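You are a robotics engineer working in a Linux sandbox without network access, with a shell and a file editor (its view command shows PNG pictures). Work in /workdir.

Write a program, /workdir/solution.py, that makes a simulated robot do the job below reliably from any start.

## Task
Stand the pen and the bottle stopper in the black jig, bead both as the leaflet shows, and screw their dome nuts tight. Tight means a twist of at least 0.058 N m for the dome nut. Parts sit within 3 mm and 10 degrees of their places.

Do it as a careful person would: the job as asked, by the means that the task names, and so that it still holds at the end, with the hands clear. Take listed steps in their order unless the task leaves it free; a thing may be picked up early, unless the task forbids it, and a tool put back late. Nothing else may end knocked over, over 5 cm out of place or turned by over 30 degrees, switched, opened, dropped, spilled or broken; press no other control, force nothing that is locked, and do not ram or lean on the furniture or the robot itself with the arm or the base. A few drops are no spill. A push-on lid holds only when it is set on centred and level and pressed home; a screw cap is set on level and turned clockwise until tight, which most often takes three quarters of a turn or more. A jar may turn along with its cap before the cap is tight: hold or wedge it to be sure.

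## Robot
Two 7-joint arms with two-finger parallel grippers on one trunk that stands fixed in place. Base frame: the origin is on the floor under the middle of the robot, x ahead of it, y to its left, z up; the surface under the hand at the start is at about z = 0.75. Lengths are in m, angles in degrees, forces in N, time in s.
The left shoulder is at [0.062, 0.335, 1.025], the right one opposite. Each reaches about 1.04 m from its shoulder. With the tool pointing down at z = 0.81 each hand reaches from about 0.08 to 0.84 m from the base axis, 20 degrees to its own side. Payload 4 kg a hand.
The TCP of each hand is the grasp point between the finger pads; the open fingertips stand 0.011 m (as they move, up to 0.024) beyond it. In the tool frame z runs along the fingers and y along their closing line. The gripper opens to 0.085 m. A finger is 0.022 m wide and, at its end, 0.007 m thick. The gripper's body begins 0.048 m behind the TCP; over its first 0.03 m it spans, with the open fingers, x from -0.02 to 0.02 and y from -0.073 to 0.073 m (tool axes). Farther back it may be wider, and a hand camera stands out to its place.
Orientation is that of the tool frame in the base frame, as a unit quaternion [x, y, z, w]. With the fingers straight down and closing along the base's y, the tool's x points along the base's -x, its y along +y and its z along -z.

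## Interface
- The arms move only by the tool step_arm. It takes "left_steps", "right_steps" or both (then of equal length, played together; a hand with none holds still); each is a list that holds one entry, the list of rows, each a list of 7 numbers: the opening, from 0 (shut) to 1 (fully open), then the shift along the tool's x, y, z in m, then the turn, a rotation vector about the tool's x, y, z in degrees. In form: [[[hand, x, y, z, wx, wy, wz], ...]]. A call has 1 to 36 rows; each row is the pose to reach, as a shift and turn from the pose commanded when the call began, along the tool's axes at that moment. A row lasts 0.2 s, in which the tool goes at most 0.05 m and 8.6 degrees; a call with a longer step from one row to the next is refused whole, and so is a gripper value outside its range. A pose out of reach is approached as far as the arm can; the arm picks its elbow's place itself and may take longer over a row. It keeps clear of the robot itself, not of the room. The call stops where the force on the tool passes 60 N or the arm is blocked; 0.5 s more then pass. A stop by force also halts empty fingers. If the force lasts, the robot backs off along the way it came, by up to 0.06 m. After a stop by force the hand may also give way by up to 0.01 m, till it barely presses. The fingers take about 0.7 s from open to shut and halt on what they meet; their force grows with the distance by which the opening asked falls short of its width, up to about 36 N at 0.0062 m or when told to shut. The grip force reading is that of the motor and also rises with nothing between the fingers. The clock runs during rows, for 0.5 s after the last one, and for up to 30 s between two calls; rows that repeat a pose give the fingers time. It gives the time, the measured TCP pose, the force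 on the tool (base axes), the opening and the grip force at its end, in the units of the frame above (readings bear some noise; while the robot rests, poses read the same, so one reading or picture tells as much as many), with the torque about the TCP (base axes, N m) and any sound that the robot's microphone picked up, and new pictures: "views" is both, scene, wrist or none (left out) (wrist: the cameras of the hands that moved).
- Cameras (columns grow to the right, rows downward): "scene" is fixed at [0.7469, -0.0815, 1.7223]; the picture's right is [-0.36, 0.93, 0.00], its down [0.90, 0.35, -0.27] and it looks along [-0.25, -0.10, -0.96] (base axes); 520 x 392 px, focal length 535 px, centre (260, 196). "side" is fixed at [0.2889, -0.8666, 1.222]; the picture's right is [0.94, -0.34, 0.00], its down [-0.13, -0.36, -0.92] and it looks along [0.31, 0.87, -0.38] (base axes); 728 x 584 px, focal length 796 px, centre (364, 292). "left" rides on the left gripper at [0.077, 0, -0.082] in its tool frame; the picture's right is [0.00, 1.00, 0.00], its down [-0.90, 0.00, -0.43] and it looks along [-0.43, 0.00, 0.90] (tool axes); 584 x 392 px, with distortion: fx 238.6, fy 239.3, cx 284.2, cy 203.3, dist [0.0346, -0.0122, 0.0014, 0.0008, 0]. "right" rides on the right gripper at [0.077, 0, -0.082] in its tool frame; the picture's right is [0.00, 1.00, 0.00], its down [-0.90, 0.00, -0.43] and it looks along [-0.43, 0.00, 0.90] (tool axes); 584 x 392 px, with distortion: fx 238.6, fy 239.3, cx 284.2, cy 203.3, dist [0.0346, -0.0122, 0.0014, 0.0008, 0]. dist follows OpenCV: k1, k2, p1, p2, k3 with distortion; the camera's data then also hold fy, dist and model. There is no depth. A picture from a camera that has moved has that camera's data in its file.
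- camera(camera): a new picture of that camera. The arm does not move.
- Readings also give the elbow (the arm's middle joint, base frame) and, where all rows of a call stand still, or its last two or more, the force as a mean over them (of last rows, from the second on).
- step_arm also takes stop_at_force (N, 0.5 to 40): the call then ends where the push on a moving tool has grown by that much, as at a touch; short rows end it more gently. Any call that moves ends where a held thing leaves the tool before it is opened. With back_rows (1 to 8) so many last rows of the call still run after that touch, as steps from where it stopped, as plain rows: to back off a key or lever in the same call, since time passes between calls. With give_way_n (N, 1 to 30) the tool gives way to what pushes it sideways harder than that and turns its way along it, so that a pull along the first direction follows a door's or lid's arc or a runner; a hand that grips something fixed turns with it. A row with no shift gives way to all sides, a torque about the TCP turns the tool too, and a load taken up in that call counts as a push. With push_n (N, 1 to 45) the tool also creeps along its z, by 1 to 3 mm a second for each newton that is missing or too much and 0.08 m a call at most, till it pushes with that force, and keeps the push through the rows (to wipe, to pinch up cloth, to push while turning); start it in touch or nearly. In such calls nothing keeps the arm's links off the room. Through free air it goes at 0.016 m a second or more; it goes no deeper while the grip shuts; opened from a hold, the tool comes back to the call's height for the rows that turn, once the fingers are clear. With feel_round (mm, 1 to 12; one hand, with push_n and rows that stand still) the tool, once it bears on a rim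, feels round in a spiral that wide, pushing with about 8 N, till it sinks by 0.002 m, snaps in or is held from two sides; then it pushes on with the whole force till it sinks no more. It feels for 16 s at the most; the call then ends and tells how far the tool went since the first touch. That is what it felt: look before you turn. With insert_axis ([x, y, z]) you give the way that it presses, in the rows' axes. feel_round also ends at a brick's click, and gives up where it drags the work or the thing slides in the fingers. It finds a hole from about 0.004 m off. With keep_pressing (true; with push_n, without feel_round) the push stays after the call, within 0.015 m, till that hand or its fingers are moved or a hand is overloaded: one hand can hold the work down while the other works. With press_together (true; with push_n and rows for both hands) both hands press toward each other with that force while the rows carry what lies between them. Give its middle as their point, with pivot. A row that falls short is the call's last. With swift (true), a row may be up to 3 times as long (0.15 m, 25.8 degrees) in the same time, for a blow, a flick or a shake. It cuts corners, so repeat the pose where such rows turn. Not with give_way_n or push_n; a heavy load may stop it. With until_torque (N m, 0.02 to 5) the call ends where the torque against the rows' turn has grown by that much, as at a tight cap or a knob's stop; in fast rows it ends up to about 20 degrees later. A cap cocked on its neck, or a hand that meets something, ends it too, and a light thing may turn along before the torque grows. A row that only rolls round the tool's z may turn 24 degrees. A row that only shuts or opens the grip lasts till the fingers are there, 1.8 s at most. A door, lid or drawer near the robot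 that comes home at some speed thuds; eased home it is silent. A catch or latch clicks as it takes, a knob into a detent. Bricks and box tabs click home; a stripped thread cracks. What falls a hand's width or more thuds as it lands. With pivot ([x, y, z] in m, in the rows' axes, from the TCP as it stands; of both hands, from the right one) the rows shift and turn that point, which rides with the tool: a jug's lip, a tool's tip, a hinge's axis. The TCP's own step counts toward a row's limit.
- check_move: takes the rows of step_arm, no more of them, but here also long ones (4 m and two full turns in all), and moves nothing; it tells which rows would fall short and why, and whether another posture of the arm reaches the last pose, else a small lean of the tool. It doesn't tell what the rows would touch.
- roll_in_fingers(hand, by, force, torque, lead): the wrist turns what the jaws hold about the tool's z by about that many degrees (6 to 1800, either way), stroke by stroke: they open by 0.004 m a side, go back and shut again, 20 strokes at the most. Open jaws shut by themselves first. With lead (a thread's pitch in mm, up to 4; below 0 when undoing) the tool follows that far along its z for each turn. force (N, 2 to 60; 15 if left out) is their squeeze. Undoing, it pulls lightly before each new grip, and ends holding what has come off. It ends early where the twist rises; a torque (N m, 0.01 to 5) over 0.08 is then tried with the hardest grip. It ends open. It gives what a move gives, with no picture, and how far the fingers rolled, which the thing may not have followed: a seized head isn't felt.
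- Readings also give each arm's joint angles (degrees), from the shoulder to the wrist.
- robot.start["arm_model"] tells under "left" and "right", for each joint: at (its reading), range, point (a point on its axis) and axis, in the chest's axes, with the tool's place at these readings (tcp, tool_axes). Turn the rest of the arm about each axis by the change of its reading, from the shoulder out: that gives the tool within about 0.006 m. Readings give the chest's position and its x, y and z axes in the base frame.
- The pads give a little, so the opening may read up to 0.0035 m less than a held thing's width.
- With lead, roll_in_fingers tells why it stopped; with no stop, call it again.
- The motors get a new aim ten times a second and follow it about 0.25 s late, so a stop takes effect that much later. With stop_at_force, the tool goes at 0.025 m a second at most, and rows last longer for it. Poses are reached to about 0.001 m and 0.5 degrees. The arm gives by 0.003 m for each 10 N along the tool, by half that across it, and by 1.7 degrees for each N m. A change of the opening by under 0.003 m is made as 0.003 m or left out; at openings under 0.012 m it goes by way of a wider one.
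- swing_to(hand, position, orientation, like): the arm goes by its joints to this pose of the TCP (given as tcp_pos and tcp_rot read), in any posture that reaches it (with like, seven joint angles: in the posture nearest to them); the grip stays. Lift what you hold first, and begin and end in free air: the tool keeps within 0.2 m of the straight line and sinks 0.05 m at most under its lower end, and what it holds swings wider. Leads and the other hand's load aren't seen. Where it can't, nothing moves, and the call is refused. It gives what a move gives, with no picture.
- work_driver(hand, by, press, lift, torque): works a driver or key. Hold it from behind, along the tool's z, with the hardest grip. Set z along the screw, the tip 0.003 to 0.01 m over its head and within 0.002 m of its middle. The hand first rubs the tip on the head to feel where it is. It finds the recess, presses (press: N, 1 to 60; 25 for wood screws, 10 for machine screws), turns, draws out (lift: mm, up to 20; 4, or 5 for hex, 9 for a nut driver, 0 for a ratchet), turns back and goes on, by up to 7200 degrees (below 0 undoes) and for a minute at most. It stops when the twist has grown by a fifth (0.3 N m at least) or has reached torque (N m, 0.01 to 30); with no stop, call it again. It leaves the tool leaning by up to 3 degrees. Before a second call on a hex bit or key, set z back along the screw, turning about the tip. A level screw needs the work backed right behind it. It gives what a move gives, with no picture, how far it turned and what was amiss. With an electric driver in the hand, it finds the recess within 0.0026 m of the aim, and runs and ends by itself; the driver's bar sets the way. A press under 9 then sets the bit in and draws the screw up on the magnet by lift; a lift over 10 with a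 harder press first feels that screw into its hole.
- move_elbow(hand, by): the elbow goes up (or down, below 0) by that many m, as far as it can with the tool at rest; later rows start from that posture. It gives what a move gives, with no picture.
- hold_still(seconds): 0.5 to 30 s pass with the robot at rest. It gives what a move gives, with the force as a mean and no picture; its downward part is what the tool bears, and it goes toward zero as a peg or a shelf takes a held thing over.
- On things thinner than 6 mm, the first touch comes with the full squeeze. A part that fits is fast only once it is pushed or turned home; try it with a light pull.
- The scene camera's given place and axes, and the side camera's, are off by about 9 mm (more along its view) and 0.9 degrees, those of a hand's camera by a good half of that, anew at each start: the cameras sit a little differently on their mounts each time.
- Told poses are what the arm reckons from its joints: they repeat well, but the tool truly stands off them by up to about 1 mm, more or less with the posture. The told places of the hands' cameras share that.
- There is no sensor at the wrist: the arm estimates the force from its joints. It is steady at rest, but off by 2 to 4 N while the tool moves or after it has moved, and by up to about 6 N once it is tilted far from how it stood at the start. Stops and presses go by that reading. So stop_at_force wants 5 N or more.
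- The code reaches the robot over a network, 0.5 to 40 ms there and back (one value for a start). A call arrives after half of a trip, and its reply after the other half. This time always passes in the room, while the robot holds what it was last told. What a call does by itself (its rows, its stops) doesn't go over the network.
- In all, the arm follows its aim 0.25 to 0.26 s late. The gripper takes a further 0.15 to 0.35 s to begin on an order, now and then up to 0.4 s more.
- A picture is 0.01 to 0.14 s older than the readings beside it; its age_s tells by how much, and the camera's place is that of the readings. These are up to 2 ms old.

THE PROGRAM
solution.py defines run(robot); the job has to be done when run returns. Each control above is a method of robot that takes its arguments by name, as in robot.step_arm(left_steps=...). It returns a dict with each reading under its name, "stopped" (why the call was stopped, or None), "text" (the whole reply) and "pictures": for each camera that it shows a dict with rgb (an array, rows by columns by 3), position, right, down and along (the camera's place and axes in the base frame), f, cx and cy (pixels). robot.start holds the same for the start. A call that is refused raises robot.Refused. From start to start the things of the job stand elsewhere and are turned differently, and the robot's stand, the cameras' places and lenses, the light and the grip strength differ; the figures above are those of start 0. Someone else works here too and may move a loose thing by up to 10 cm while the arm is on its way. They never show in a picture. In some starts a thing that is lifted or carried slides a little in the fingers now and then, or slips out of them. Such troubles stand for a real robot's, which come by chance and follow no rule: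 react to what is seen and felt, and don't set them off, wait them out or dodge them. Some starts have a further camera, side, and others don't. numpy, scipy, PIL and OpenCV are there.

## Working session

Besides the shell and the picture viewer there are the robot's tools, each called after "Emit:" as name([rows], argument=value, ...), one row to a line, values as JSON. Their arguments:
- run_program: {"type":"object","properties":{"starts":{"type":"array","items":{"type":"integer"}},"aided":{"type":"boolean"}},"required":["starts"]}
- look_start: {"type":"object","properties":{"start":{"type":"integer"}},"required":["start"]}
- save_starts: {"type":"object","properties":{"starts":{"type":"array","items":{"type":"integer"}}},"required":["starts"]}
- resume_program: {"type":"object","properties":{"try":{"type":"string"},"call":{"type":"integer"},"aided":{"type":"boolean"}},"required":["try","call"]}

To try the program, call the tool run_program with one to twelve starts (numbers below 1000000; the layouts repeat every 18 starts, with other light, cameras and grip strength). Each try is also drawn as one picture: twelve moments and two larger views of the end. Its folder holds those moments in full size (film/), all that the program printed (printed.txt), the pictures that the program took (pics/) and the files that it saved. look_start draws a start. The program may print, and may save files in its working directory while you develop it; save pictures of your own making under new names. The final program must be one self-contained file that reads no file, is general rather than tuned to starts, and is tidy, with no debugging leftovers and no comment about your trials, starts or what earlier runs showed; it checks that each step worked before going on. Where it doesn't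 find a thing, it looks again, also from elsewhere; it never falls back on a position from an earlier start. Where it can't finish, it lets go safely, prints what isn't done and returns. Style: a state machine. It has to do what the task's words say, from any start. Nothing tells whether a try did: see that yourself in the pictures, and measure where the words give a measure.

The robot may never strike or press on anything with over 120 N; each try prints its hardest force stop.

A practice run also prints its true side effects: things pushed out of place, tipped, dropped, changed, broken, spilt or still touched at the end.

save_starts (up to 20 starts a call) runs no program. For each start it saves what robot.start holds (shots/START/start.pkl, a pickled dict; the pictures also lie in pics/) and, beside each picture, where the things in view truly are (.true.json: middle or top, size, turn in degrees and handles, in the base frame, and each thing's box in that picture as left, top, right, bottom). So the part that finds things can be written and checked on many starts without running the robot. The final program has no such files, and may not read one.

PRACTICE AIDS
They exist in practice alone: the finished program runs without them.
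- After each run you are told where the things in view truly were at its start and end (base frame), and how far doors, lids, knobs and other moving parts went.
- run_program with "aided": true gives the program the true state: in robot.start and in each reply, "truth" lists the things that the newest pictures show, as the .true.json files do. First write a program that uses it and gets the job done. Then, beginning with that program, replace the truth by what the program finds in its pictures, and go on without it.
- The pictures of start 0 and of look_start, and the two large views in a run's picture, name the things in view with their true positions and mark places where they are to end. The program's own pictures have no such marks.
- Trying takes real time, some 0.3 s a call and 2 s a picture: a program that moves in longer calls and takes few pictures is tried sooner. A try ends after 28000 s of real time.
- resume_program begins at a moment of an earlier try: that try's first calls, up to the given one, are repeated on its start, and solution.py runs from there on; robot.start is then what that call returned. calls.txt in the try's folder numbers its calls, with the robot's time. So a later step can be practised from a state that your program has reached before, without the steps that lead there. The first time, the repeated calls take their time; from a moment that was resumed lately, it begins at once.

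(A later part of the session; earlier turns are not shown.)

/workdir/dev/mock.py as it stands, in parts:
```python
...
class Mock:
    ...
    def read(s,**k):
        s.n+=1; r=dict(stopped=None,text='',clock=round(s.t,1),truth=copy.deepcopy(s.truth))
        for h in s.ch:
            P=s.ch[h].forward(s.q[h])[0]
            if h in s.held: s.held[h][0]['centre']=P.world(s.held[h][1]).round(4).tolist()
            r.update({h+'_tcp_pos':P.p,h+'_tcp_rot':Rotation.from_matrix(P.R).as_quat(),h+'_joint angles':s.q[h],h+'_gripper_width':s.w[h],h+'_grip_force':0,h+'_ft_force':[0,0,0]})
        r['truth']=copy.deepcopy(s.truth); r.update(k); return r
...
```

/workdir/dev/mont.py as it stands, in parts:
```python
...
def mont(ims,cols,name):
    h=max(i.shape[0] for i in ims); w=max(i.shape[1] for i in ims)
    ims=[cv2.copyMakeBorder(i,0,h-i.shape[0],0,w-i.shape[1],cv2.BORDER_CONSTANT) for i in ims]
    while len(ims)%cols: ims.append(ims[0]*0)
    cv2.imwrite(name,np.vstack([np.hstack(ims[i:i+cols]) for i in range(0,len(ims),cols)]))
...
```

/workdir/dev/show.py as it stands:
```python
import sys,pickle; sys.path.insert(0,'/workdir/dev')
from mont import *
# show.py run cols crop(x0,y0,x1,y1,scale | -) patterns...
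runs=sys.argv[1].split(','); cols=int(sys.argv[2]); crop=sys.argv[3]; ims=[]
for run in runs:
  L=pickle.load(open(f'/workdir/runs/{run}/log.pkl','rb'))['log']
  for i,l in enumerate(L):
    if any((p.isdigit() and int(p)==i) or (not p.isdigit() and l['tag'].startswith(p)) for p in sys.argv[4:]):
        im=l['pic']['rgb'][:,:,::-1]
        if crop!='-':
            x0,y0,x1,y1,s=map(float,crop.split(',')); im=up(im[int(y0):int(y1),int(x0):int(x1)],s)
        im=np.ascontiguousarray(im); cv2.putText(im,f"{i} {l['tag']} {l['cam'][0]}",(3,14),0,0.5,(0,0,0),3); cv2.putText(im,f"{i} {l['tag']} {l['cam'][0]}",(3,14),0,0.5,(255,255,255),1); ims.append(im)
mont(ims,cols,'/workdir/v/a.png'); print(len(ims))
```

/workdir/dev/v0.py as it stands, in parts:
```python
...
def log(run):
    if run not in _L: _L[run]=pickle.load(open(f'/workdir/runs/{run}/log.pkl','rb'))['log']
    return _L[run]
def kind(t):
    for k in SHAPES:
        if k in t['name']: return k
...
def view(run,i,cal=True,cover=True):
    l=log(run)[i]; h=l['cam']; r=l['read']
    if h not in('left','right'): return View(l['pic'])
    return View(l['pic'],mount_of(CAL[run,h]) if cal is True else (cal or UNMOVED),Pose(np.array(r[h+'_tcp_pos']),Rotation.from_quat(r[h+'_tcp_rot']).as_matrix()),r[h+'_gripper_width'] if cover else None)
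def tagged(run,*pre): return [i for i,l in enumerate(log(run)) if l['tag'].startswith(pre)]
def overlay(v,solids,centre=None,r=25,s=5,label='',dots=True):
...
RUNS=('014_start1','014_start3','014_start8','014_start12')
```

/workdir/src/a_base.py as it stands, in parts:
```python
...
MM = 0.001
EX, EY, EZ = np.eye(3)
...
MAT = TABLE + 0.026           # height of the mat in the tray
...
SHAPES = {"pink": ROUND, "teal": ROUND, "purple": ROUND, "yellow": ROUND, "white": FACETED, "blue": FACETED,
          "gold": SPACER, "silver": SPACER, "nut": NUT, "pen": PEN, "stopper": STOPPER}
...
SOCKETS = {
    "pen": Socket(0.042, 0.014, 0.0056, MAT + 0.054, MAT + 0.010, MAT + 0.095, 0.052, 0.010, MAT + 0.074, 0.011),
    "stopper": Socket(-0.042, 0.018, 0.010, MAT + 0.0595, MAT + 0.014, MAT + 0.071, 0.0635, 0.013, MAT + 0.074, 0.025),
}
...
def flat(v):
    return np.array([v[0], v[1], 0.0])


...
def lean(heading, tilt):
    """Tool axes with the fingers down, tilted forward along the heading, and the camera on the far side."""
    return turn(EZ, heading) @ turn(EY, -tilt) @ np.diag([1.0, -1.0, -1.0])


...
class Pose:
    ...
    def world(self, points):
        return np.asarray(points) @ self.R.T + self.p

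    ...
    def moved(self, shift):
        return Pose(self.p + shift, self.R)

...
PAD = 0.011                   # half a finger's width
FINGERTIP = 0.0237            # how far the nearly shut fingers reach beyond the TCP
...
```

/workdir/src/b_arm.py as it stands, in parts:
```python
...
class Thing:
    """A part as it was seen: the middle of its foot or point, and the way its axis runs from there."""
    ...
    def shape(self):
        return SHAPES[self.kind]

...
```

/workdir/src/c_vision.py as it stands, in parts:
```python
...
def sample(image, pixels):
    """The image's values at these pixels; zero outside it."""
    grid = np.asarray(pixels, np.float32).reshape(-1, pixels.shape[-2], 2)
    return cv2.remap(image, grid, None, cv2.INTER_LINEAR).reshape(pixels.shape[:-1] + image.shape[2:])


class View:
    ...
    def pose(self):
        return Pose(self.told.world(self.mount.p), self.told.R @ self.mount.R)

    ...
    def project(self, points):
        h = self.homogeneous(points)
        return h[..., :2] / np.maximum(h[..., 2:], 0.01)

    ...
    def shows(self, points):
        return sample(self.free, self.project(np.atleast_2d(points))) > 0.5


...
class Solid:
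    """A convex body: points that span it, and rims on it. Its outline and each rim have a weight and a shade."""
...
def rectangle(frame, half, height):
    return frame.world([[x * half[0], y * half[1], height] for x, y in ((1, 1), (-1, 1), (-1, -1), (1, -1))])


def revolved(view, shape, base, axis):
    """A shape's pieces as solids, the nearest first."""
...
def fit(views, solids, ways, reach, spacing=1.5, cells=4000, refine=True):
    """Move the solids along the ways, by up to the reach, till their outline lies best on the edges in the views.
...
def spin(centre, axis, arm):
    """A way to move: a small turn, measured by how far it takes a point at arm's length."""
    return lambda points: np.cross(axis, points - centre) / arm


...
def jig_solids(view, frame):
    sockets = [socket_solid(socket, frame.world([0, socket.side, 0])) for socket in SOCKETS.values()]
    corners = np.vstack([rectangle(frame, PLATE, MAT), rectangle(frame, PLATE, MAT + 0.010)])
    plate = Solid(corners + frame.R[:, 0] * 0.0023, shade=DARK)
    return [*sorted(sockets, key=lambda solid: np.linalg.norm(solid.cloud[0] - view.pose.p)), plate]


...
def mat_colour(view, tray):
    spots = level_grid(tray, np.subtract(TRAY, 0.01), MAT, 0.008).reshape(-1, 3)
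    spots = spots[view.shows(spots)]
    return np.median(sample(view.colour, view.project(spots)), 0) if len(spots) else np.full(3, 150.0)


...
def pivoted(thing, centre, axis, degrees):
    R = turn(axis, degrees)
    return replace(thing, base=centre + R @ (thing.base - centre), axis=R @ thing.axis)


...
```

View /workdir/v/a.png

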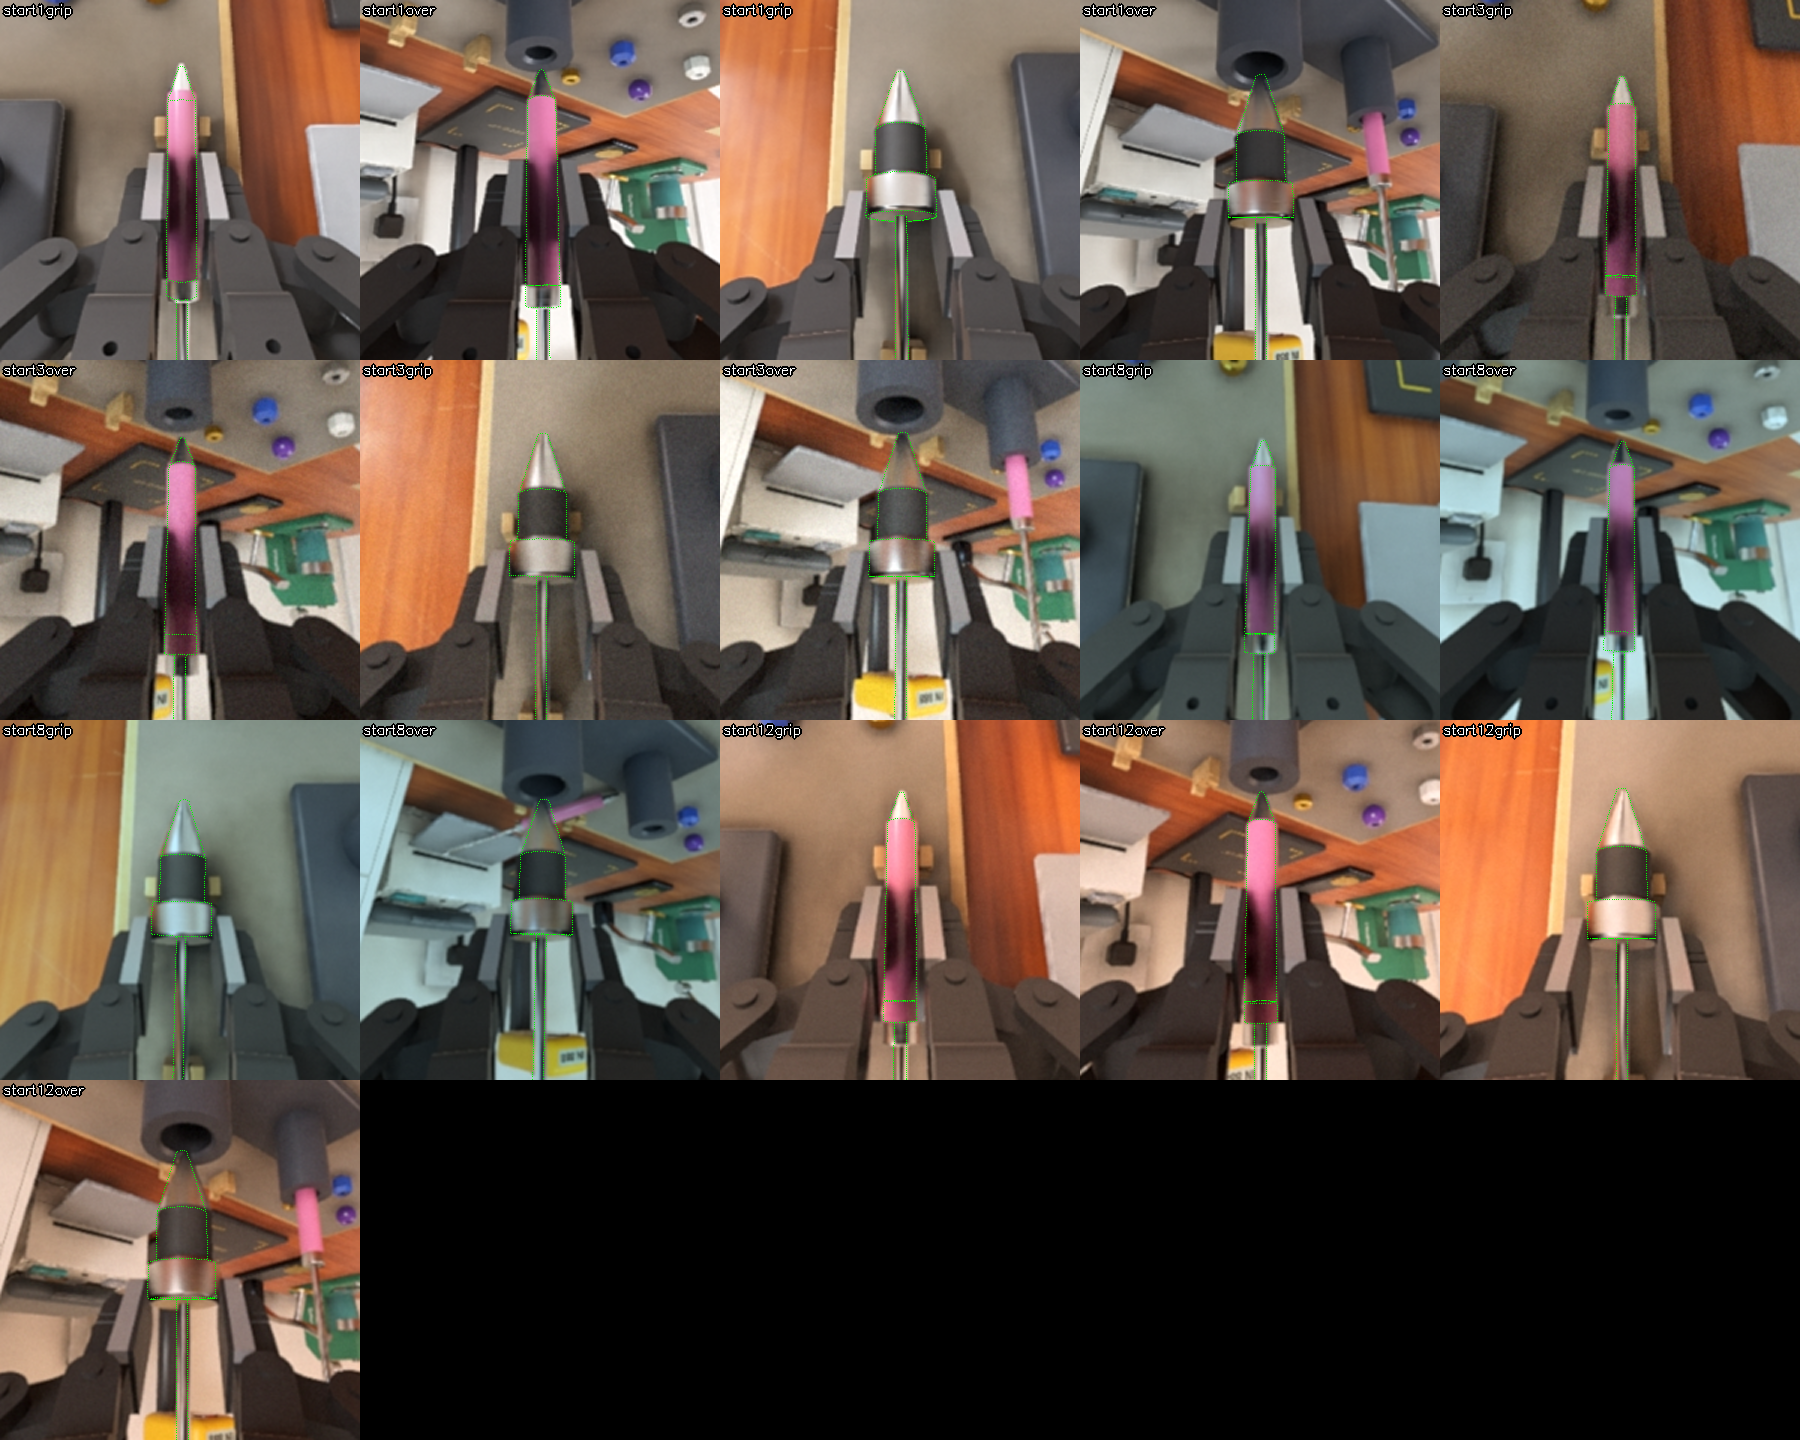

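```bash
cd /workdir && cat > dev/t12.py <<'E'
exec(open('/workdir/dev/v0.py').read())
CAL=pickle.load(open('/workdir/dev/calib2.pkl','rb'))
import time
np.set_printoptions(suppress=True,linewidth=200); ims=[]
def long_solids(v,t):
    S=revolved(v,t.shape,t.base,t.axis)
    for s in S:
        a=((s.cloud.mean(0)-t.base)@t.axis)/MM; lo,hi=t.shape.pieces[1][0][0],t.shape.pieces[1][1][0]
        s.weight=1 if lo<a<hi else 0.5
    return S
for run in RUNS:
  L=log(run); c=flat(np.array([t for t in L[0]['truth'] if kind(t)=='pen'][0]['centre'])+[-0.081,-0.005,0]); T=Pose(c,np.eye(3))
  for name in SOCKETS:
    tr=[t for t in L[0]['truth'] if kind(t)==name][0]; sh=SHAPES[name]; out=[]
    for i in (0,1,2,3):
        v=view(run,i); s=(sh.pieces[1][0][0]+sh.pieces[1][1][0])/2; p=np.array(tr['centre'])+EY*(sh.length/2-s*MM)
        if not v.shows(p)[0]: continue
        px=v.project(np.array([p+EY*d*MM+EX*e*MM for d in(-5,0,5) for e in(-3,0,3)])); r,g,b=np.log((np.median(sample(v.colour,px),0)+8)/(mat_colour(v,T)+8)); out.append(np.round([(r+g+b)/3,r-g,b-g],2).tolist())
    print(run[4:],name,out)
    k=SOCKETS[name]; G=np.array([-PAD+k.bite*0.707,0,FINGERTIP-k.bite*0.707]); ax=lean(90,45).T@-EY
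    for i in tagged(run,'over '+name):
        V=[view(run,i),view(run,i+1)]; H=V[0].hand; t=[t for t in L[i]['truth'] if kind(t)==name][0]; V[0].edges=V[0].all_edges
        th=Thing(name,H.world(G-ax*k.grasp),H.R@ax); Y=H.R[:,1]; nrm=np.cross(Y,th.axis); sh_=[]
        for v in V:
            x,s=fit([v],lambda v:jig_solids(v,T),v.pose.R.T[:2],0.005); v.told=v.told.moved(-x@v.pose.R.T[:2]); sh_.append(((x*1000).round(1).tolist(),round(float(s),1)))
        m=th.base+th.axis*0.04
        x,s=fit(V,lambda v:long_solids(v,th),[th.axis,nrm,spin(m,Y,0.04),Y],(0.012,0.012,0.008,0.002),cells=20000)
        f=pivoted(th,m,Y,np.degrees(x[2]/0.04)); f.base=f.base+x[0]*th.axis+x[1]*nrm+x[3]*Y; d=t['centre']-f.middle
        print('     ',sh_,(x*1000).round(1),round(s,1),'truth-fit',np.round([d@th.axis*1000,d@nrm*1000,d@Y*1000],1),t['tilt'])
        v=V[1]; ims.append(overlay(v,[long_solids(v,f),jig_solids(v,T)],f.base+EZ*0.03,100,2.3,run[4:]))
mont(ims,4,'/workdir/v/a.png')
E
python3 dev/t12.py; cp v/a.png v/b.png; python3 dev/show.py 014_start1 4 140,0,440,300,1.6 holder held tight nut
```

```text
start1 pen [[0.25999999046325684, 0.23000000417232513, 0.2800000011920929], [0.23000000417232513, 0.30000001192092896, 0.33000001311302185], [0.25999999046325684, 0.2800000011920929, 0.28999999165534973], [0.23999999463558197, 0.3499999940395355, 0.33000001311302185]]
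      [([0.3, 0.8], 2.4), ([1.4, -0.4], 2.1)] [-0.5  0.   0.   0. ] 1.9 truth-fit [0.6 0.  0.1] 0
start1 stopper [[-0.8100000023841858, -0.05000000074505806, 0.05000000074505806], [-1.090000033378601, -0.05999999865889549, 0.019999999552965164], [-0.8299999833106995, -0.05999999865889549, 0.07999999821186066]]
      [([-0.1, 0.5], 2.2), ([1.4, -0.2], 1.4)] [0.9 0.4 1.9 0.6] 2.3 truth-fit [-1.1 -2.3 -0.4] 0
start3 pen [[0.2800000011920929, 0.3199999928474426, 0.3400000035762787], [0.23999999463558197, 0.4000000059604645, 0.4000000059604645], [0.3100000023841858, 0.3499999940395355, 0.3400000035762787], [0.27000001072883606, 0.38999998569488525, 0.3700000047683716]]
      [([-2.0, -0.9], 1.6), ([1.8, 0.1], 2.4)] [ 1.3  1.7 -0.3  2.3] 1.6 truth-fit [ 0.2  0.3 -0.6] 0
start3 stopper [[-0.800000011920929, -0.05000000074505806, 0.09000000357627869]]
      [([-1.1, -2.0], 1.4), ([1.7, 0.6], 1.7)] [4.6 2.6 1.2 2. ] 1.9 truth-fit [-1.6 -1.5 -1.1] 0
start8 pen [[0.25999999046325684, 0.2199999988079071, 0.3199999928474426], [0.1599999964237213, 0.33000001311302185, 0.33000001311302185], [0.23000000417232513, 0.28999999165534973, 0.3199999928474426], [0.20000000298023224, 0.33000001311302185, 0.33000001311302185]]
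      [([-2.9, 3.0], 1.9), ([-1.0, 1.0], 2.7)] [-1.8  8.4 -0.   2.4] 1.8 truth-fit [ 1.8  0.2 -2.1] 1
start8 stopper [[-0.7099999785423279, -0.03999999910593033, 0.07999999821186066], [-0.949999988079071, -0.05000000074505806, 0.05999999865889549], [-0.6800000071525574, -0.05999999865889549, 0.07999999821186066], [-0.7599999904632568, -0.07000000029802322, 0.05999999865889549]]
      [([-3.1, -0.3], 2.3), ([-0.9, 1.1], 2.7)] [2.3 0.1 1.5 1.9] 2.0 truth-fit [-2.6 -1.8 -1.6] 0
start12 pen [[0.25999999046325684, 0.25, 0.3199999928474426], [0.27000001072883606, 0.23999999463558197, 0.3499999940395355], [0.28999999165534973, 0.2199999988079071, 0.3199999928474426], [0.2199999988079071, 0.33000001311302185, 0.3799999952316284]]
      [([1.1, -0.2], 2.0), ([-0.3, -0.1], 2.1)] [-0.4 -0.5  0.6 -1. ] 1.7 truth-fit [-0.7 -0.9  1.3] 0
start12 stopper [[-0.6299999952316284, -0.05999999865889549, 0.05000000074505806], [-0.8999999761581421, -0.05000000074505806, 0.03999999910593033], [-0.7900000214576721, -0.07000000029802322, 0.05999999865889549]]
      [([0.9, -0.1], 1.6), ([-0.3, 0.0], 1.5)] [ 0.1  1.6  2.  -0.8] 1.9 truth-fit [-0.2 -3.3  0.8] 0
8
```

View /workdir/v/b.png

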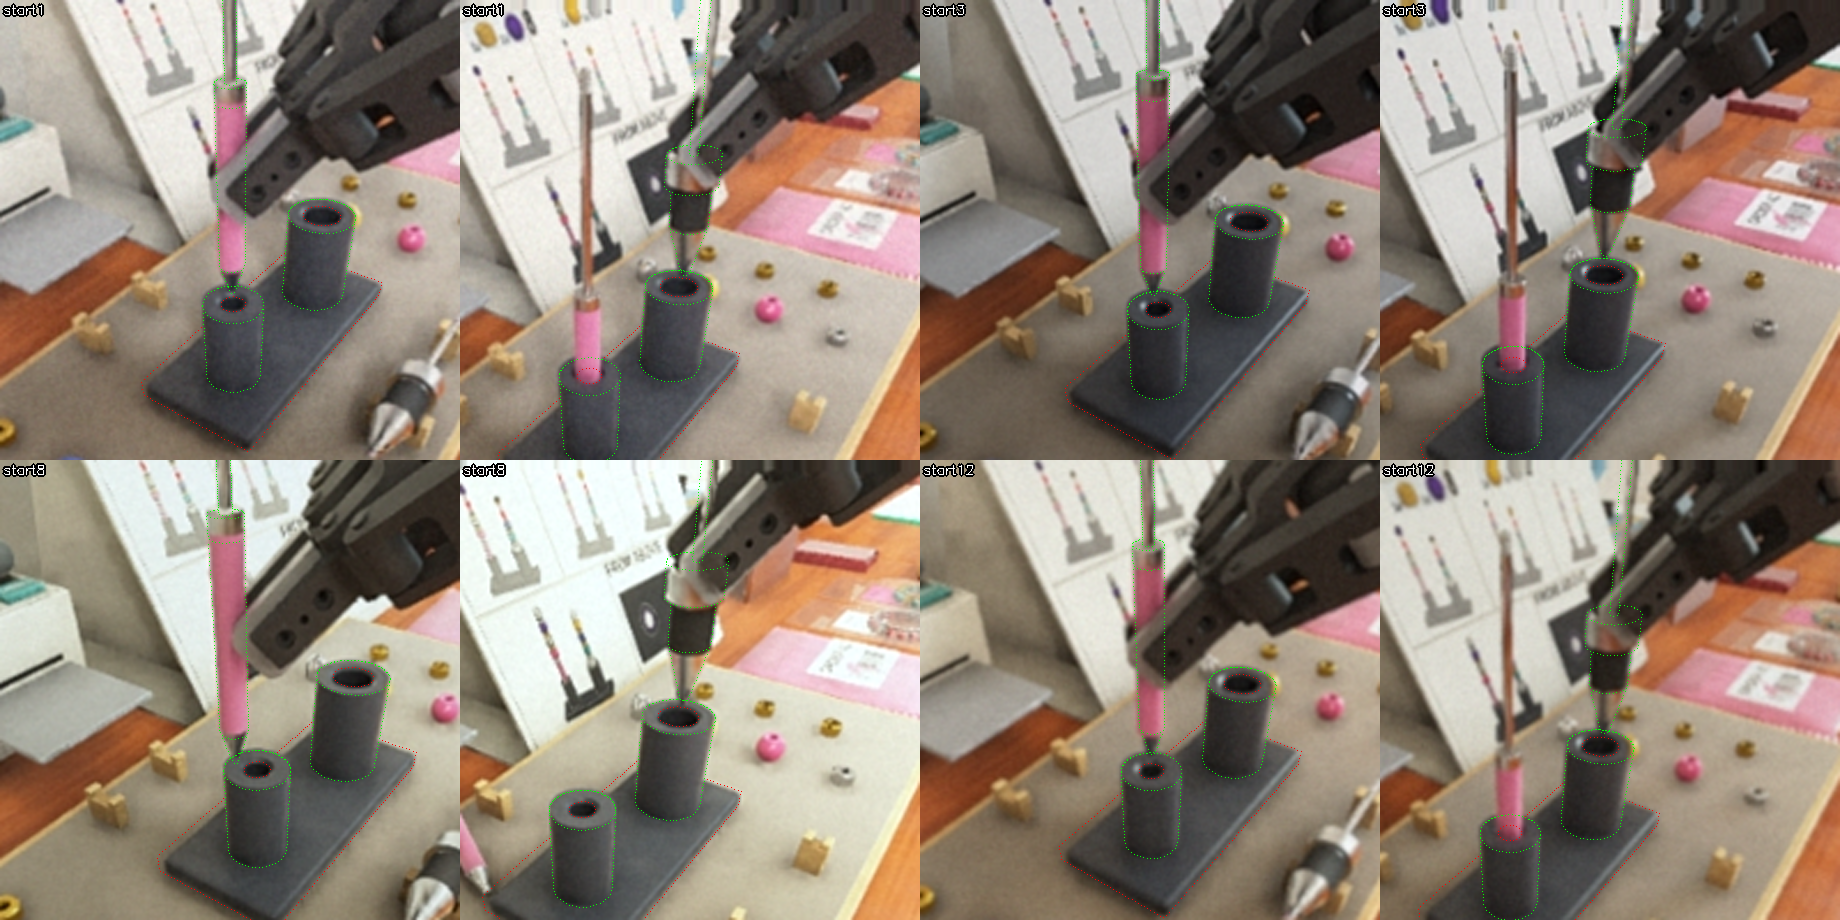

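View /workdir/v/a.png

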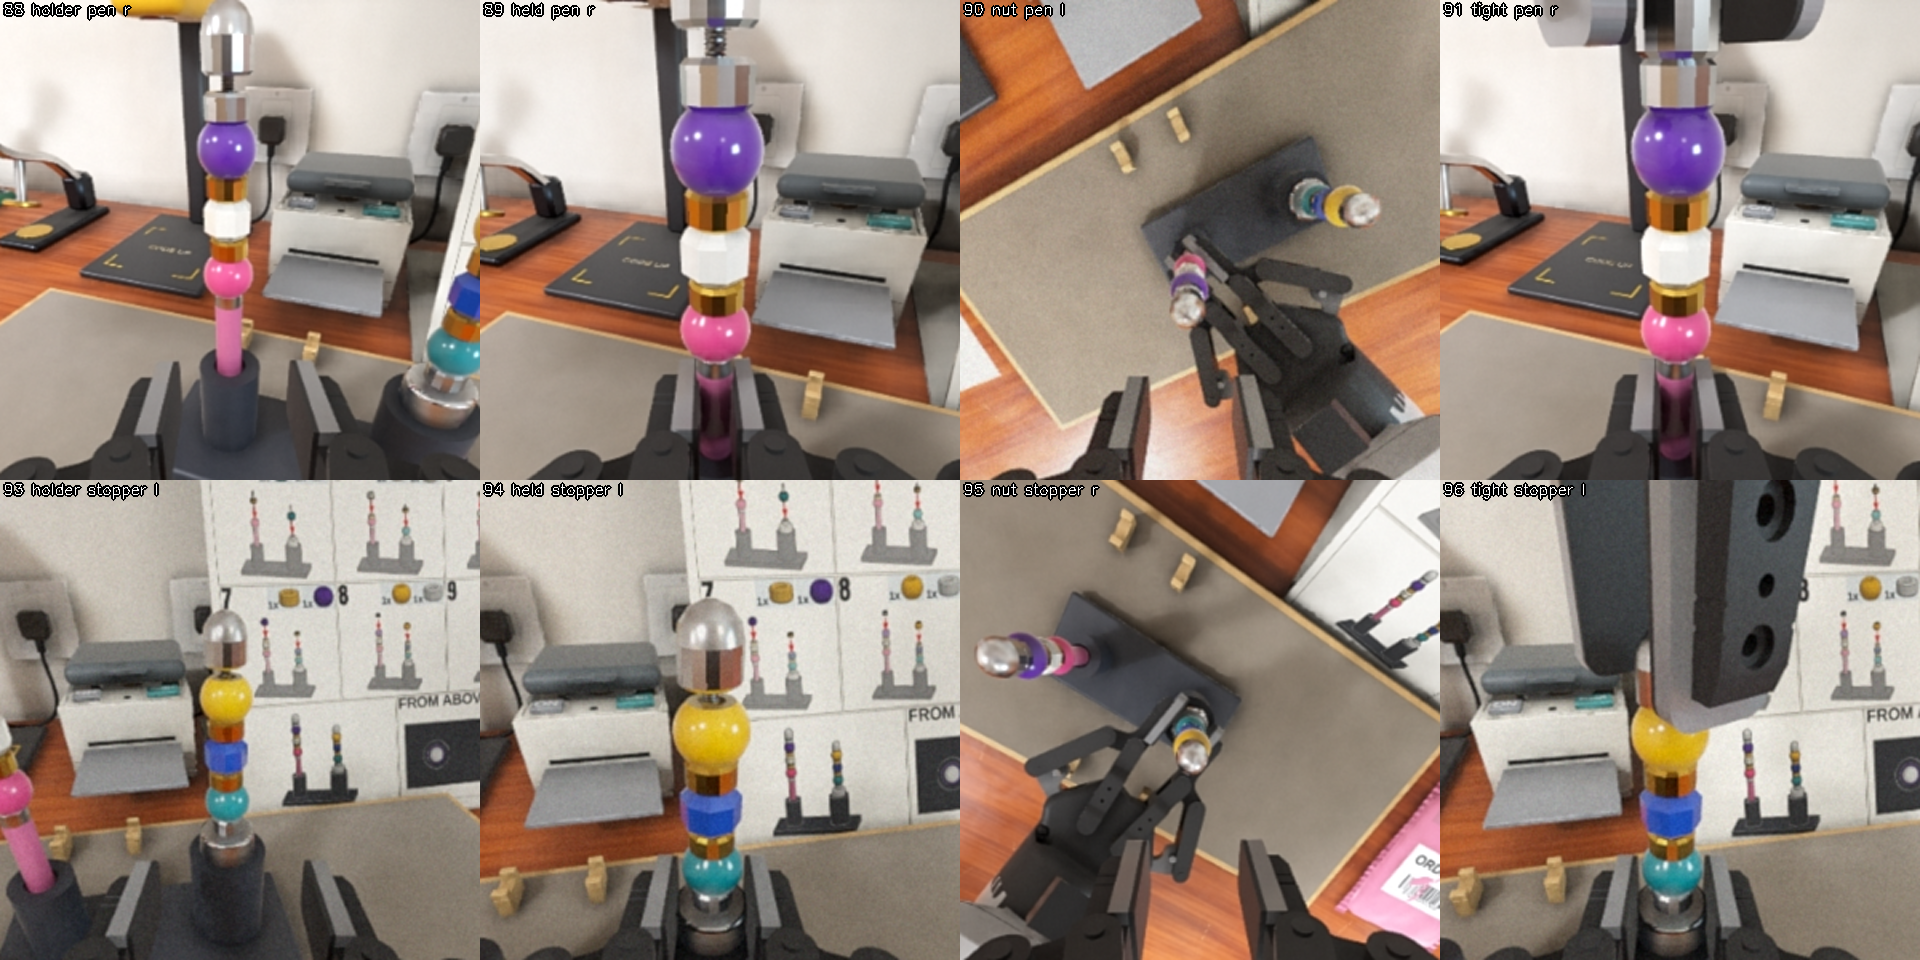

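```bash
cd /workdir && ls runs/014_start1 runs/014_start1/pics | head -30; cat runs/014_start1/pics/$(ls runs/014_start1/pics | grep json | head -1) | head -50; head -20 runs/014_start1/calls.txt; python3 - <<'E'
import pickle
d=pickle.load(open('runs/014_start8/log.pkl','rb'))
S=set()
import re
for run in ('014_start8','014_start3','014_start12','016_start7'):
  try: d=pickle.load(open(f'runs/{run}/log.pkl','rb'))
  except Exception as e: print(e); continue
  for c,a,r in d['calls']:
    for l in r['text'].split('\n'):
        if l and not l.startswith(('clock','left_','right_','chest')): S.add(re.sub(r'[-\d.]+','#',l)[:230])
    S.add('STOP '+re.sub(r'[-\d.]+','#',str(r['stopped'])))
print('\n'.join(sorted(S)))
E
```

```text
runs/014_start1:
calls.txt
film
film.png
log.pkl
pics
printed.txt
solution.py

runs/014_start1/pics:
000_left.json
000_left.png
000_right.json
000_right.png
000_scene.json
000_scene.png
000_side.json
000_side.png
011_left.json
011_left.png
014_left.json
014_left.png
019_right.json
019_right.png
021_right.json
021_right.png
036_right.json
036_right.png
038_right.json
038_right.png
{"position": [0.3522, 0.163, 1.1517], "right": [0.0012, 1.0, 0.0006], "down": [0.9016, -0.0013, 0.4325], "along": [0.4325, 0.0, -0.9016], "f": 238.6, "cx": 284.2, "cy": 203.3, "fy": 239.3, "dist": [0.0346, -0.0122, 0.0014, 0.0008, 0], "model": "radial", "age_s": 0.049}1 3.4 s swing_to
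2 6.7 s swing_to
3 10.1 s swing_to
4 13.6 s swing_to
5 17.0 s swing_to
6 20.6 s swing_to
7 23.7 s step_arm
8 23.7 s camera
9 25.8 s step_arm
10 25.8 s camera
11 27.9 s step_arm
12 30.4 s step_arm
13 33.2 s step_arm
14 33.2 s camera
15 35.5 s step_arm
16 35.5 s camera
17 36.9 s step_arm
18 39.7 s step_arm
19 43.1 s swing_to
20 46.5 s swing_to
[Errno 2] No such file or directory: 'runs/016_start7/log.pkl'
STOP None
STOP stopped in row # (left hand): the force on the tool changed by as much as was asked; the commanded pose now lies on the row's line, as far along as the tool got
STOP stopped in row # (right hand): the force on the tool changed by as much as was asked; the commanded pose now lies on the row's line, as far along as the tool got
STOP the jaws are shut, and hold nothing
STOP the twist at the wrist rose to the torque asked for
fingers rolled: #
heard: thud
left hand out of reach, approached as far as the arm can: row # (row #: joint # at its end (# is at the shoulder); short by # m and # degrees)
left joints allow a turn about the tool's z of: [#, #]
right hand out of reach, approached as far as the arm can: row # (row #: joint # at its end (# is at the shoulder); short by # m and # degrees)
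right joints allow a turn about the tool's z of: [#, #]
stopped in row # (left hand): the force on the tool changed by as much as was asked; the commanded pose now lies on the row's line, as far along as the tool got
stopped in row # (right hand): the force on the tool changed by as much as was asked; the commanded pose now lies on the row's line, as far along as the tool got
stopped: the jaws are shut, and hold nothing
stopped: the twist at the wrist rose to the torque asked for
strokes: #
```

```bash
cd /workdir && cat dev/e9.py; cat > dev/t13.py <<'E'
exec(open('/workdir/dev/v0.py').read())
run='014_start1'; v=view(run,22); L=log(run); ims=[]
for i,x,ys in ((38,0.676,(0.09,0.042)),(38,0.512,(0.052,)),(43,0.512,(-0.015,))):
  v=view(run,i)
  for y in ys:
    S=[Solid(np.vstack([rectangle(Pose(np.array([x,y,0]),np.eye(3)),(0.012,0.004),z) for z in (MAT,MAT+0.02)]))]
    ims.append(overlay(v,[S],np.array([x,y,MAT+0.01]),40,6))
mont(ims,4,'/workdir/v/a.png')
E
python3 dev/t13.py
```

```text
def run(robot):
    s=Job(robot); name='stopper'
    t=s.things('pen')[0]; c=np.array(t['centre'])+[-0.081,-0.005,0]; s.bench.set_jig(c,0)
    for a in s.arms: a.retire()
    post=s.bench.posts[name]; k=post.socket; t=s.things(name)[0]
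    th=Thing(name,np.array(t['centre'])+[0,SHAPES[name].length/2,0],-EY)
    G=np.array([-PAD+k.bite*0.707,0,FINGERTIP-k.bite*0.707])
    R0=lean(90,45); R1=align(th.axis,EZ)@R0; R1=turn(EZ,40-bearing(R1[:,2]))@R1
    P=Pose.putting(G,th.base+th.axis*(k.grasp+0.001),R0); Q=Pose.putting(G,at(post.place,k.top+k.grasp+0.001),R1)
    path=[P.raised_to(CRUISE),P,P.raised_to(CRUISE),Q.raised_to(CRUISE+0.01),Q.moved(-EZ*0.04)]
    a.opening=0.045; a.enter(path); a.glide(P.moved(EZ*0.025)); a.settle(P); a.grip(0); a.glide(P.moved(EZ*0.02),step=0.01); a.glide(*path[2:4]); a.glide(Q.moved(EZ*0.03)); s.snap('right','x')
    def pr(tag):
        t=s.things(name)[0]; print(tag,s.link.readings['clock'],((a.pose.p-Q.p)*1000).round(1),a.reading('ft_force'),((np.array(t['centre'])-flat(post.place))*1000).round(1).tolist(),t['tilt'])
    for o,f in [((0,0),14),((1.5,1),6),((-2,2),6)]:
        T=Q.moved(np.array([*o,0])*MM); a.glide(T.moved(EZ*0.002),step=0.01); a.settle(T.moved(EZ*0.002)); a.feel(T.moved(-EZ*0.047),f); pr(o)
        for i in range(3):
            z=a.pose.p[2]
            a.play([np.zeros(6)]*3,push_n=10,feel_round=2,insert_axis=(a.pose.R.T@-EZ).tolist()); pr('  felt')
            if z-a.pose.p[2]<0.0007: break
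        if o[0]!=-2: a.glide(a.pose.raised_to(Q.p[2]),step=0.004,stop_at_force=8); pr('  out')
    a.grip(0.045); pr('open'); a.glide(a.pose.moved(-R1[:,2]*0.06)); s.snap('right','z'); s.save()
```

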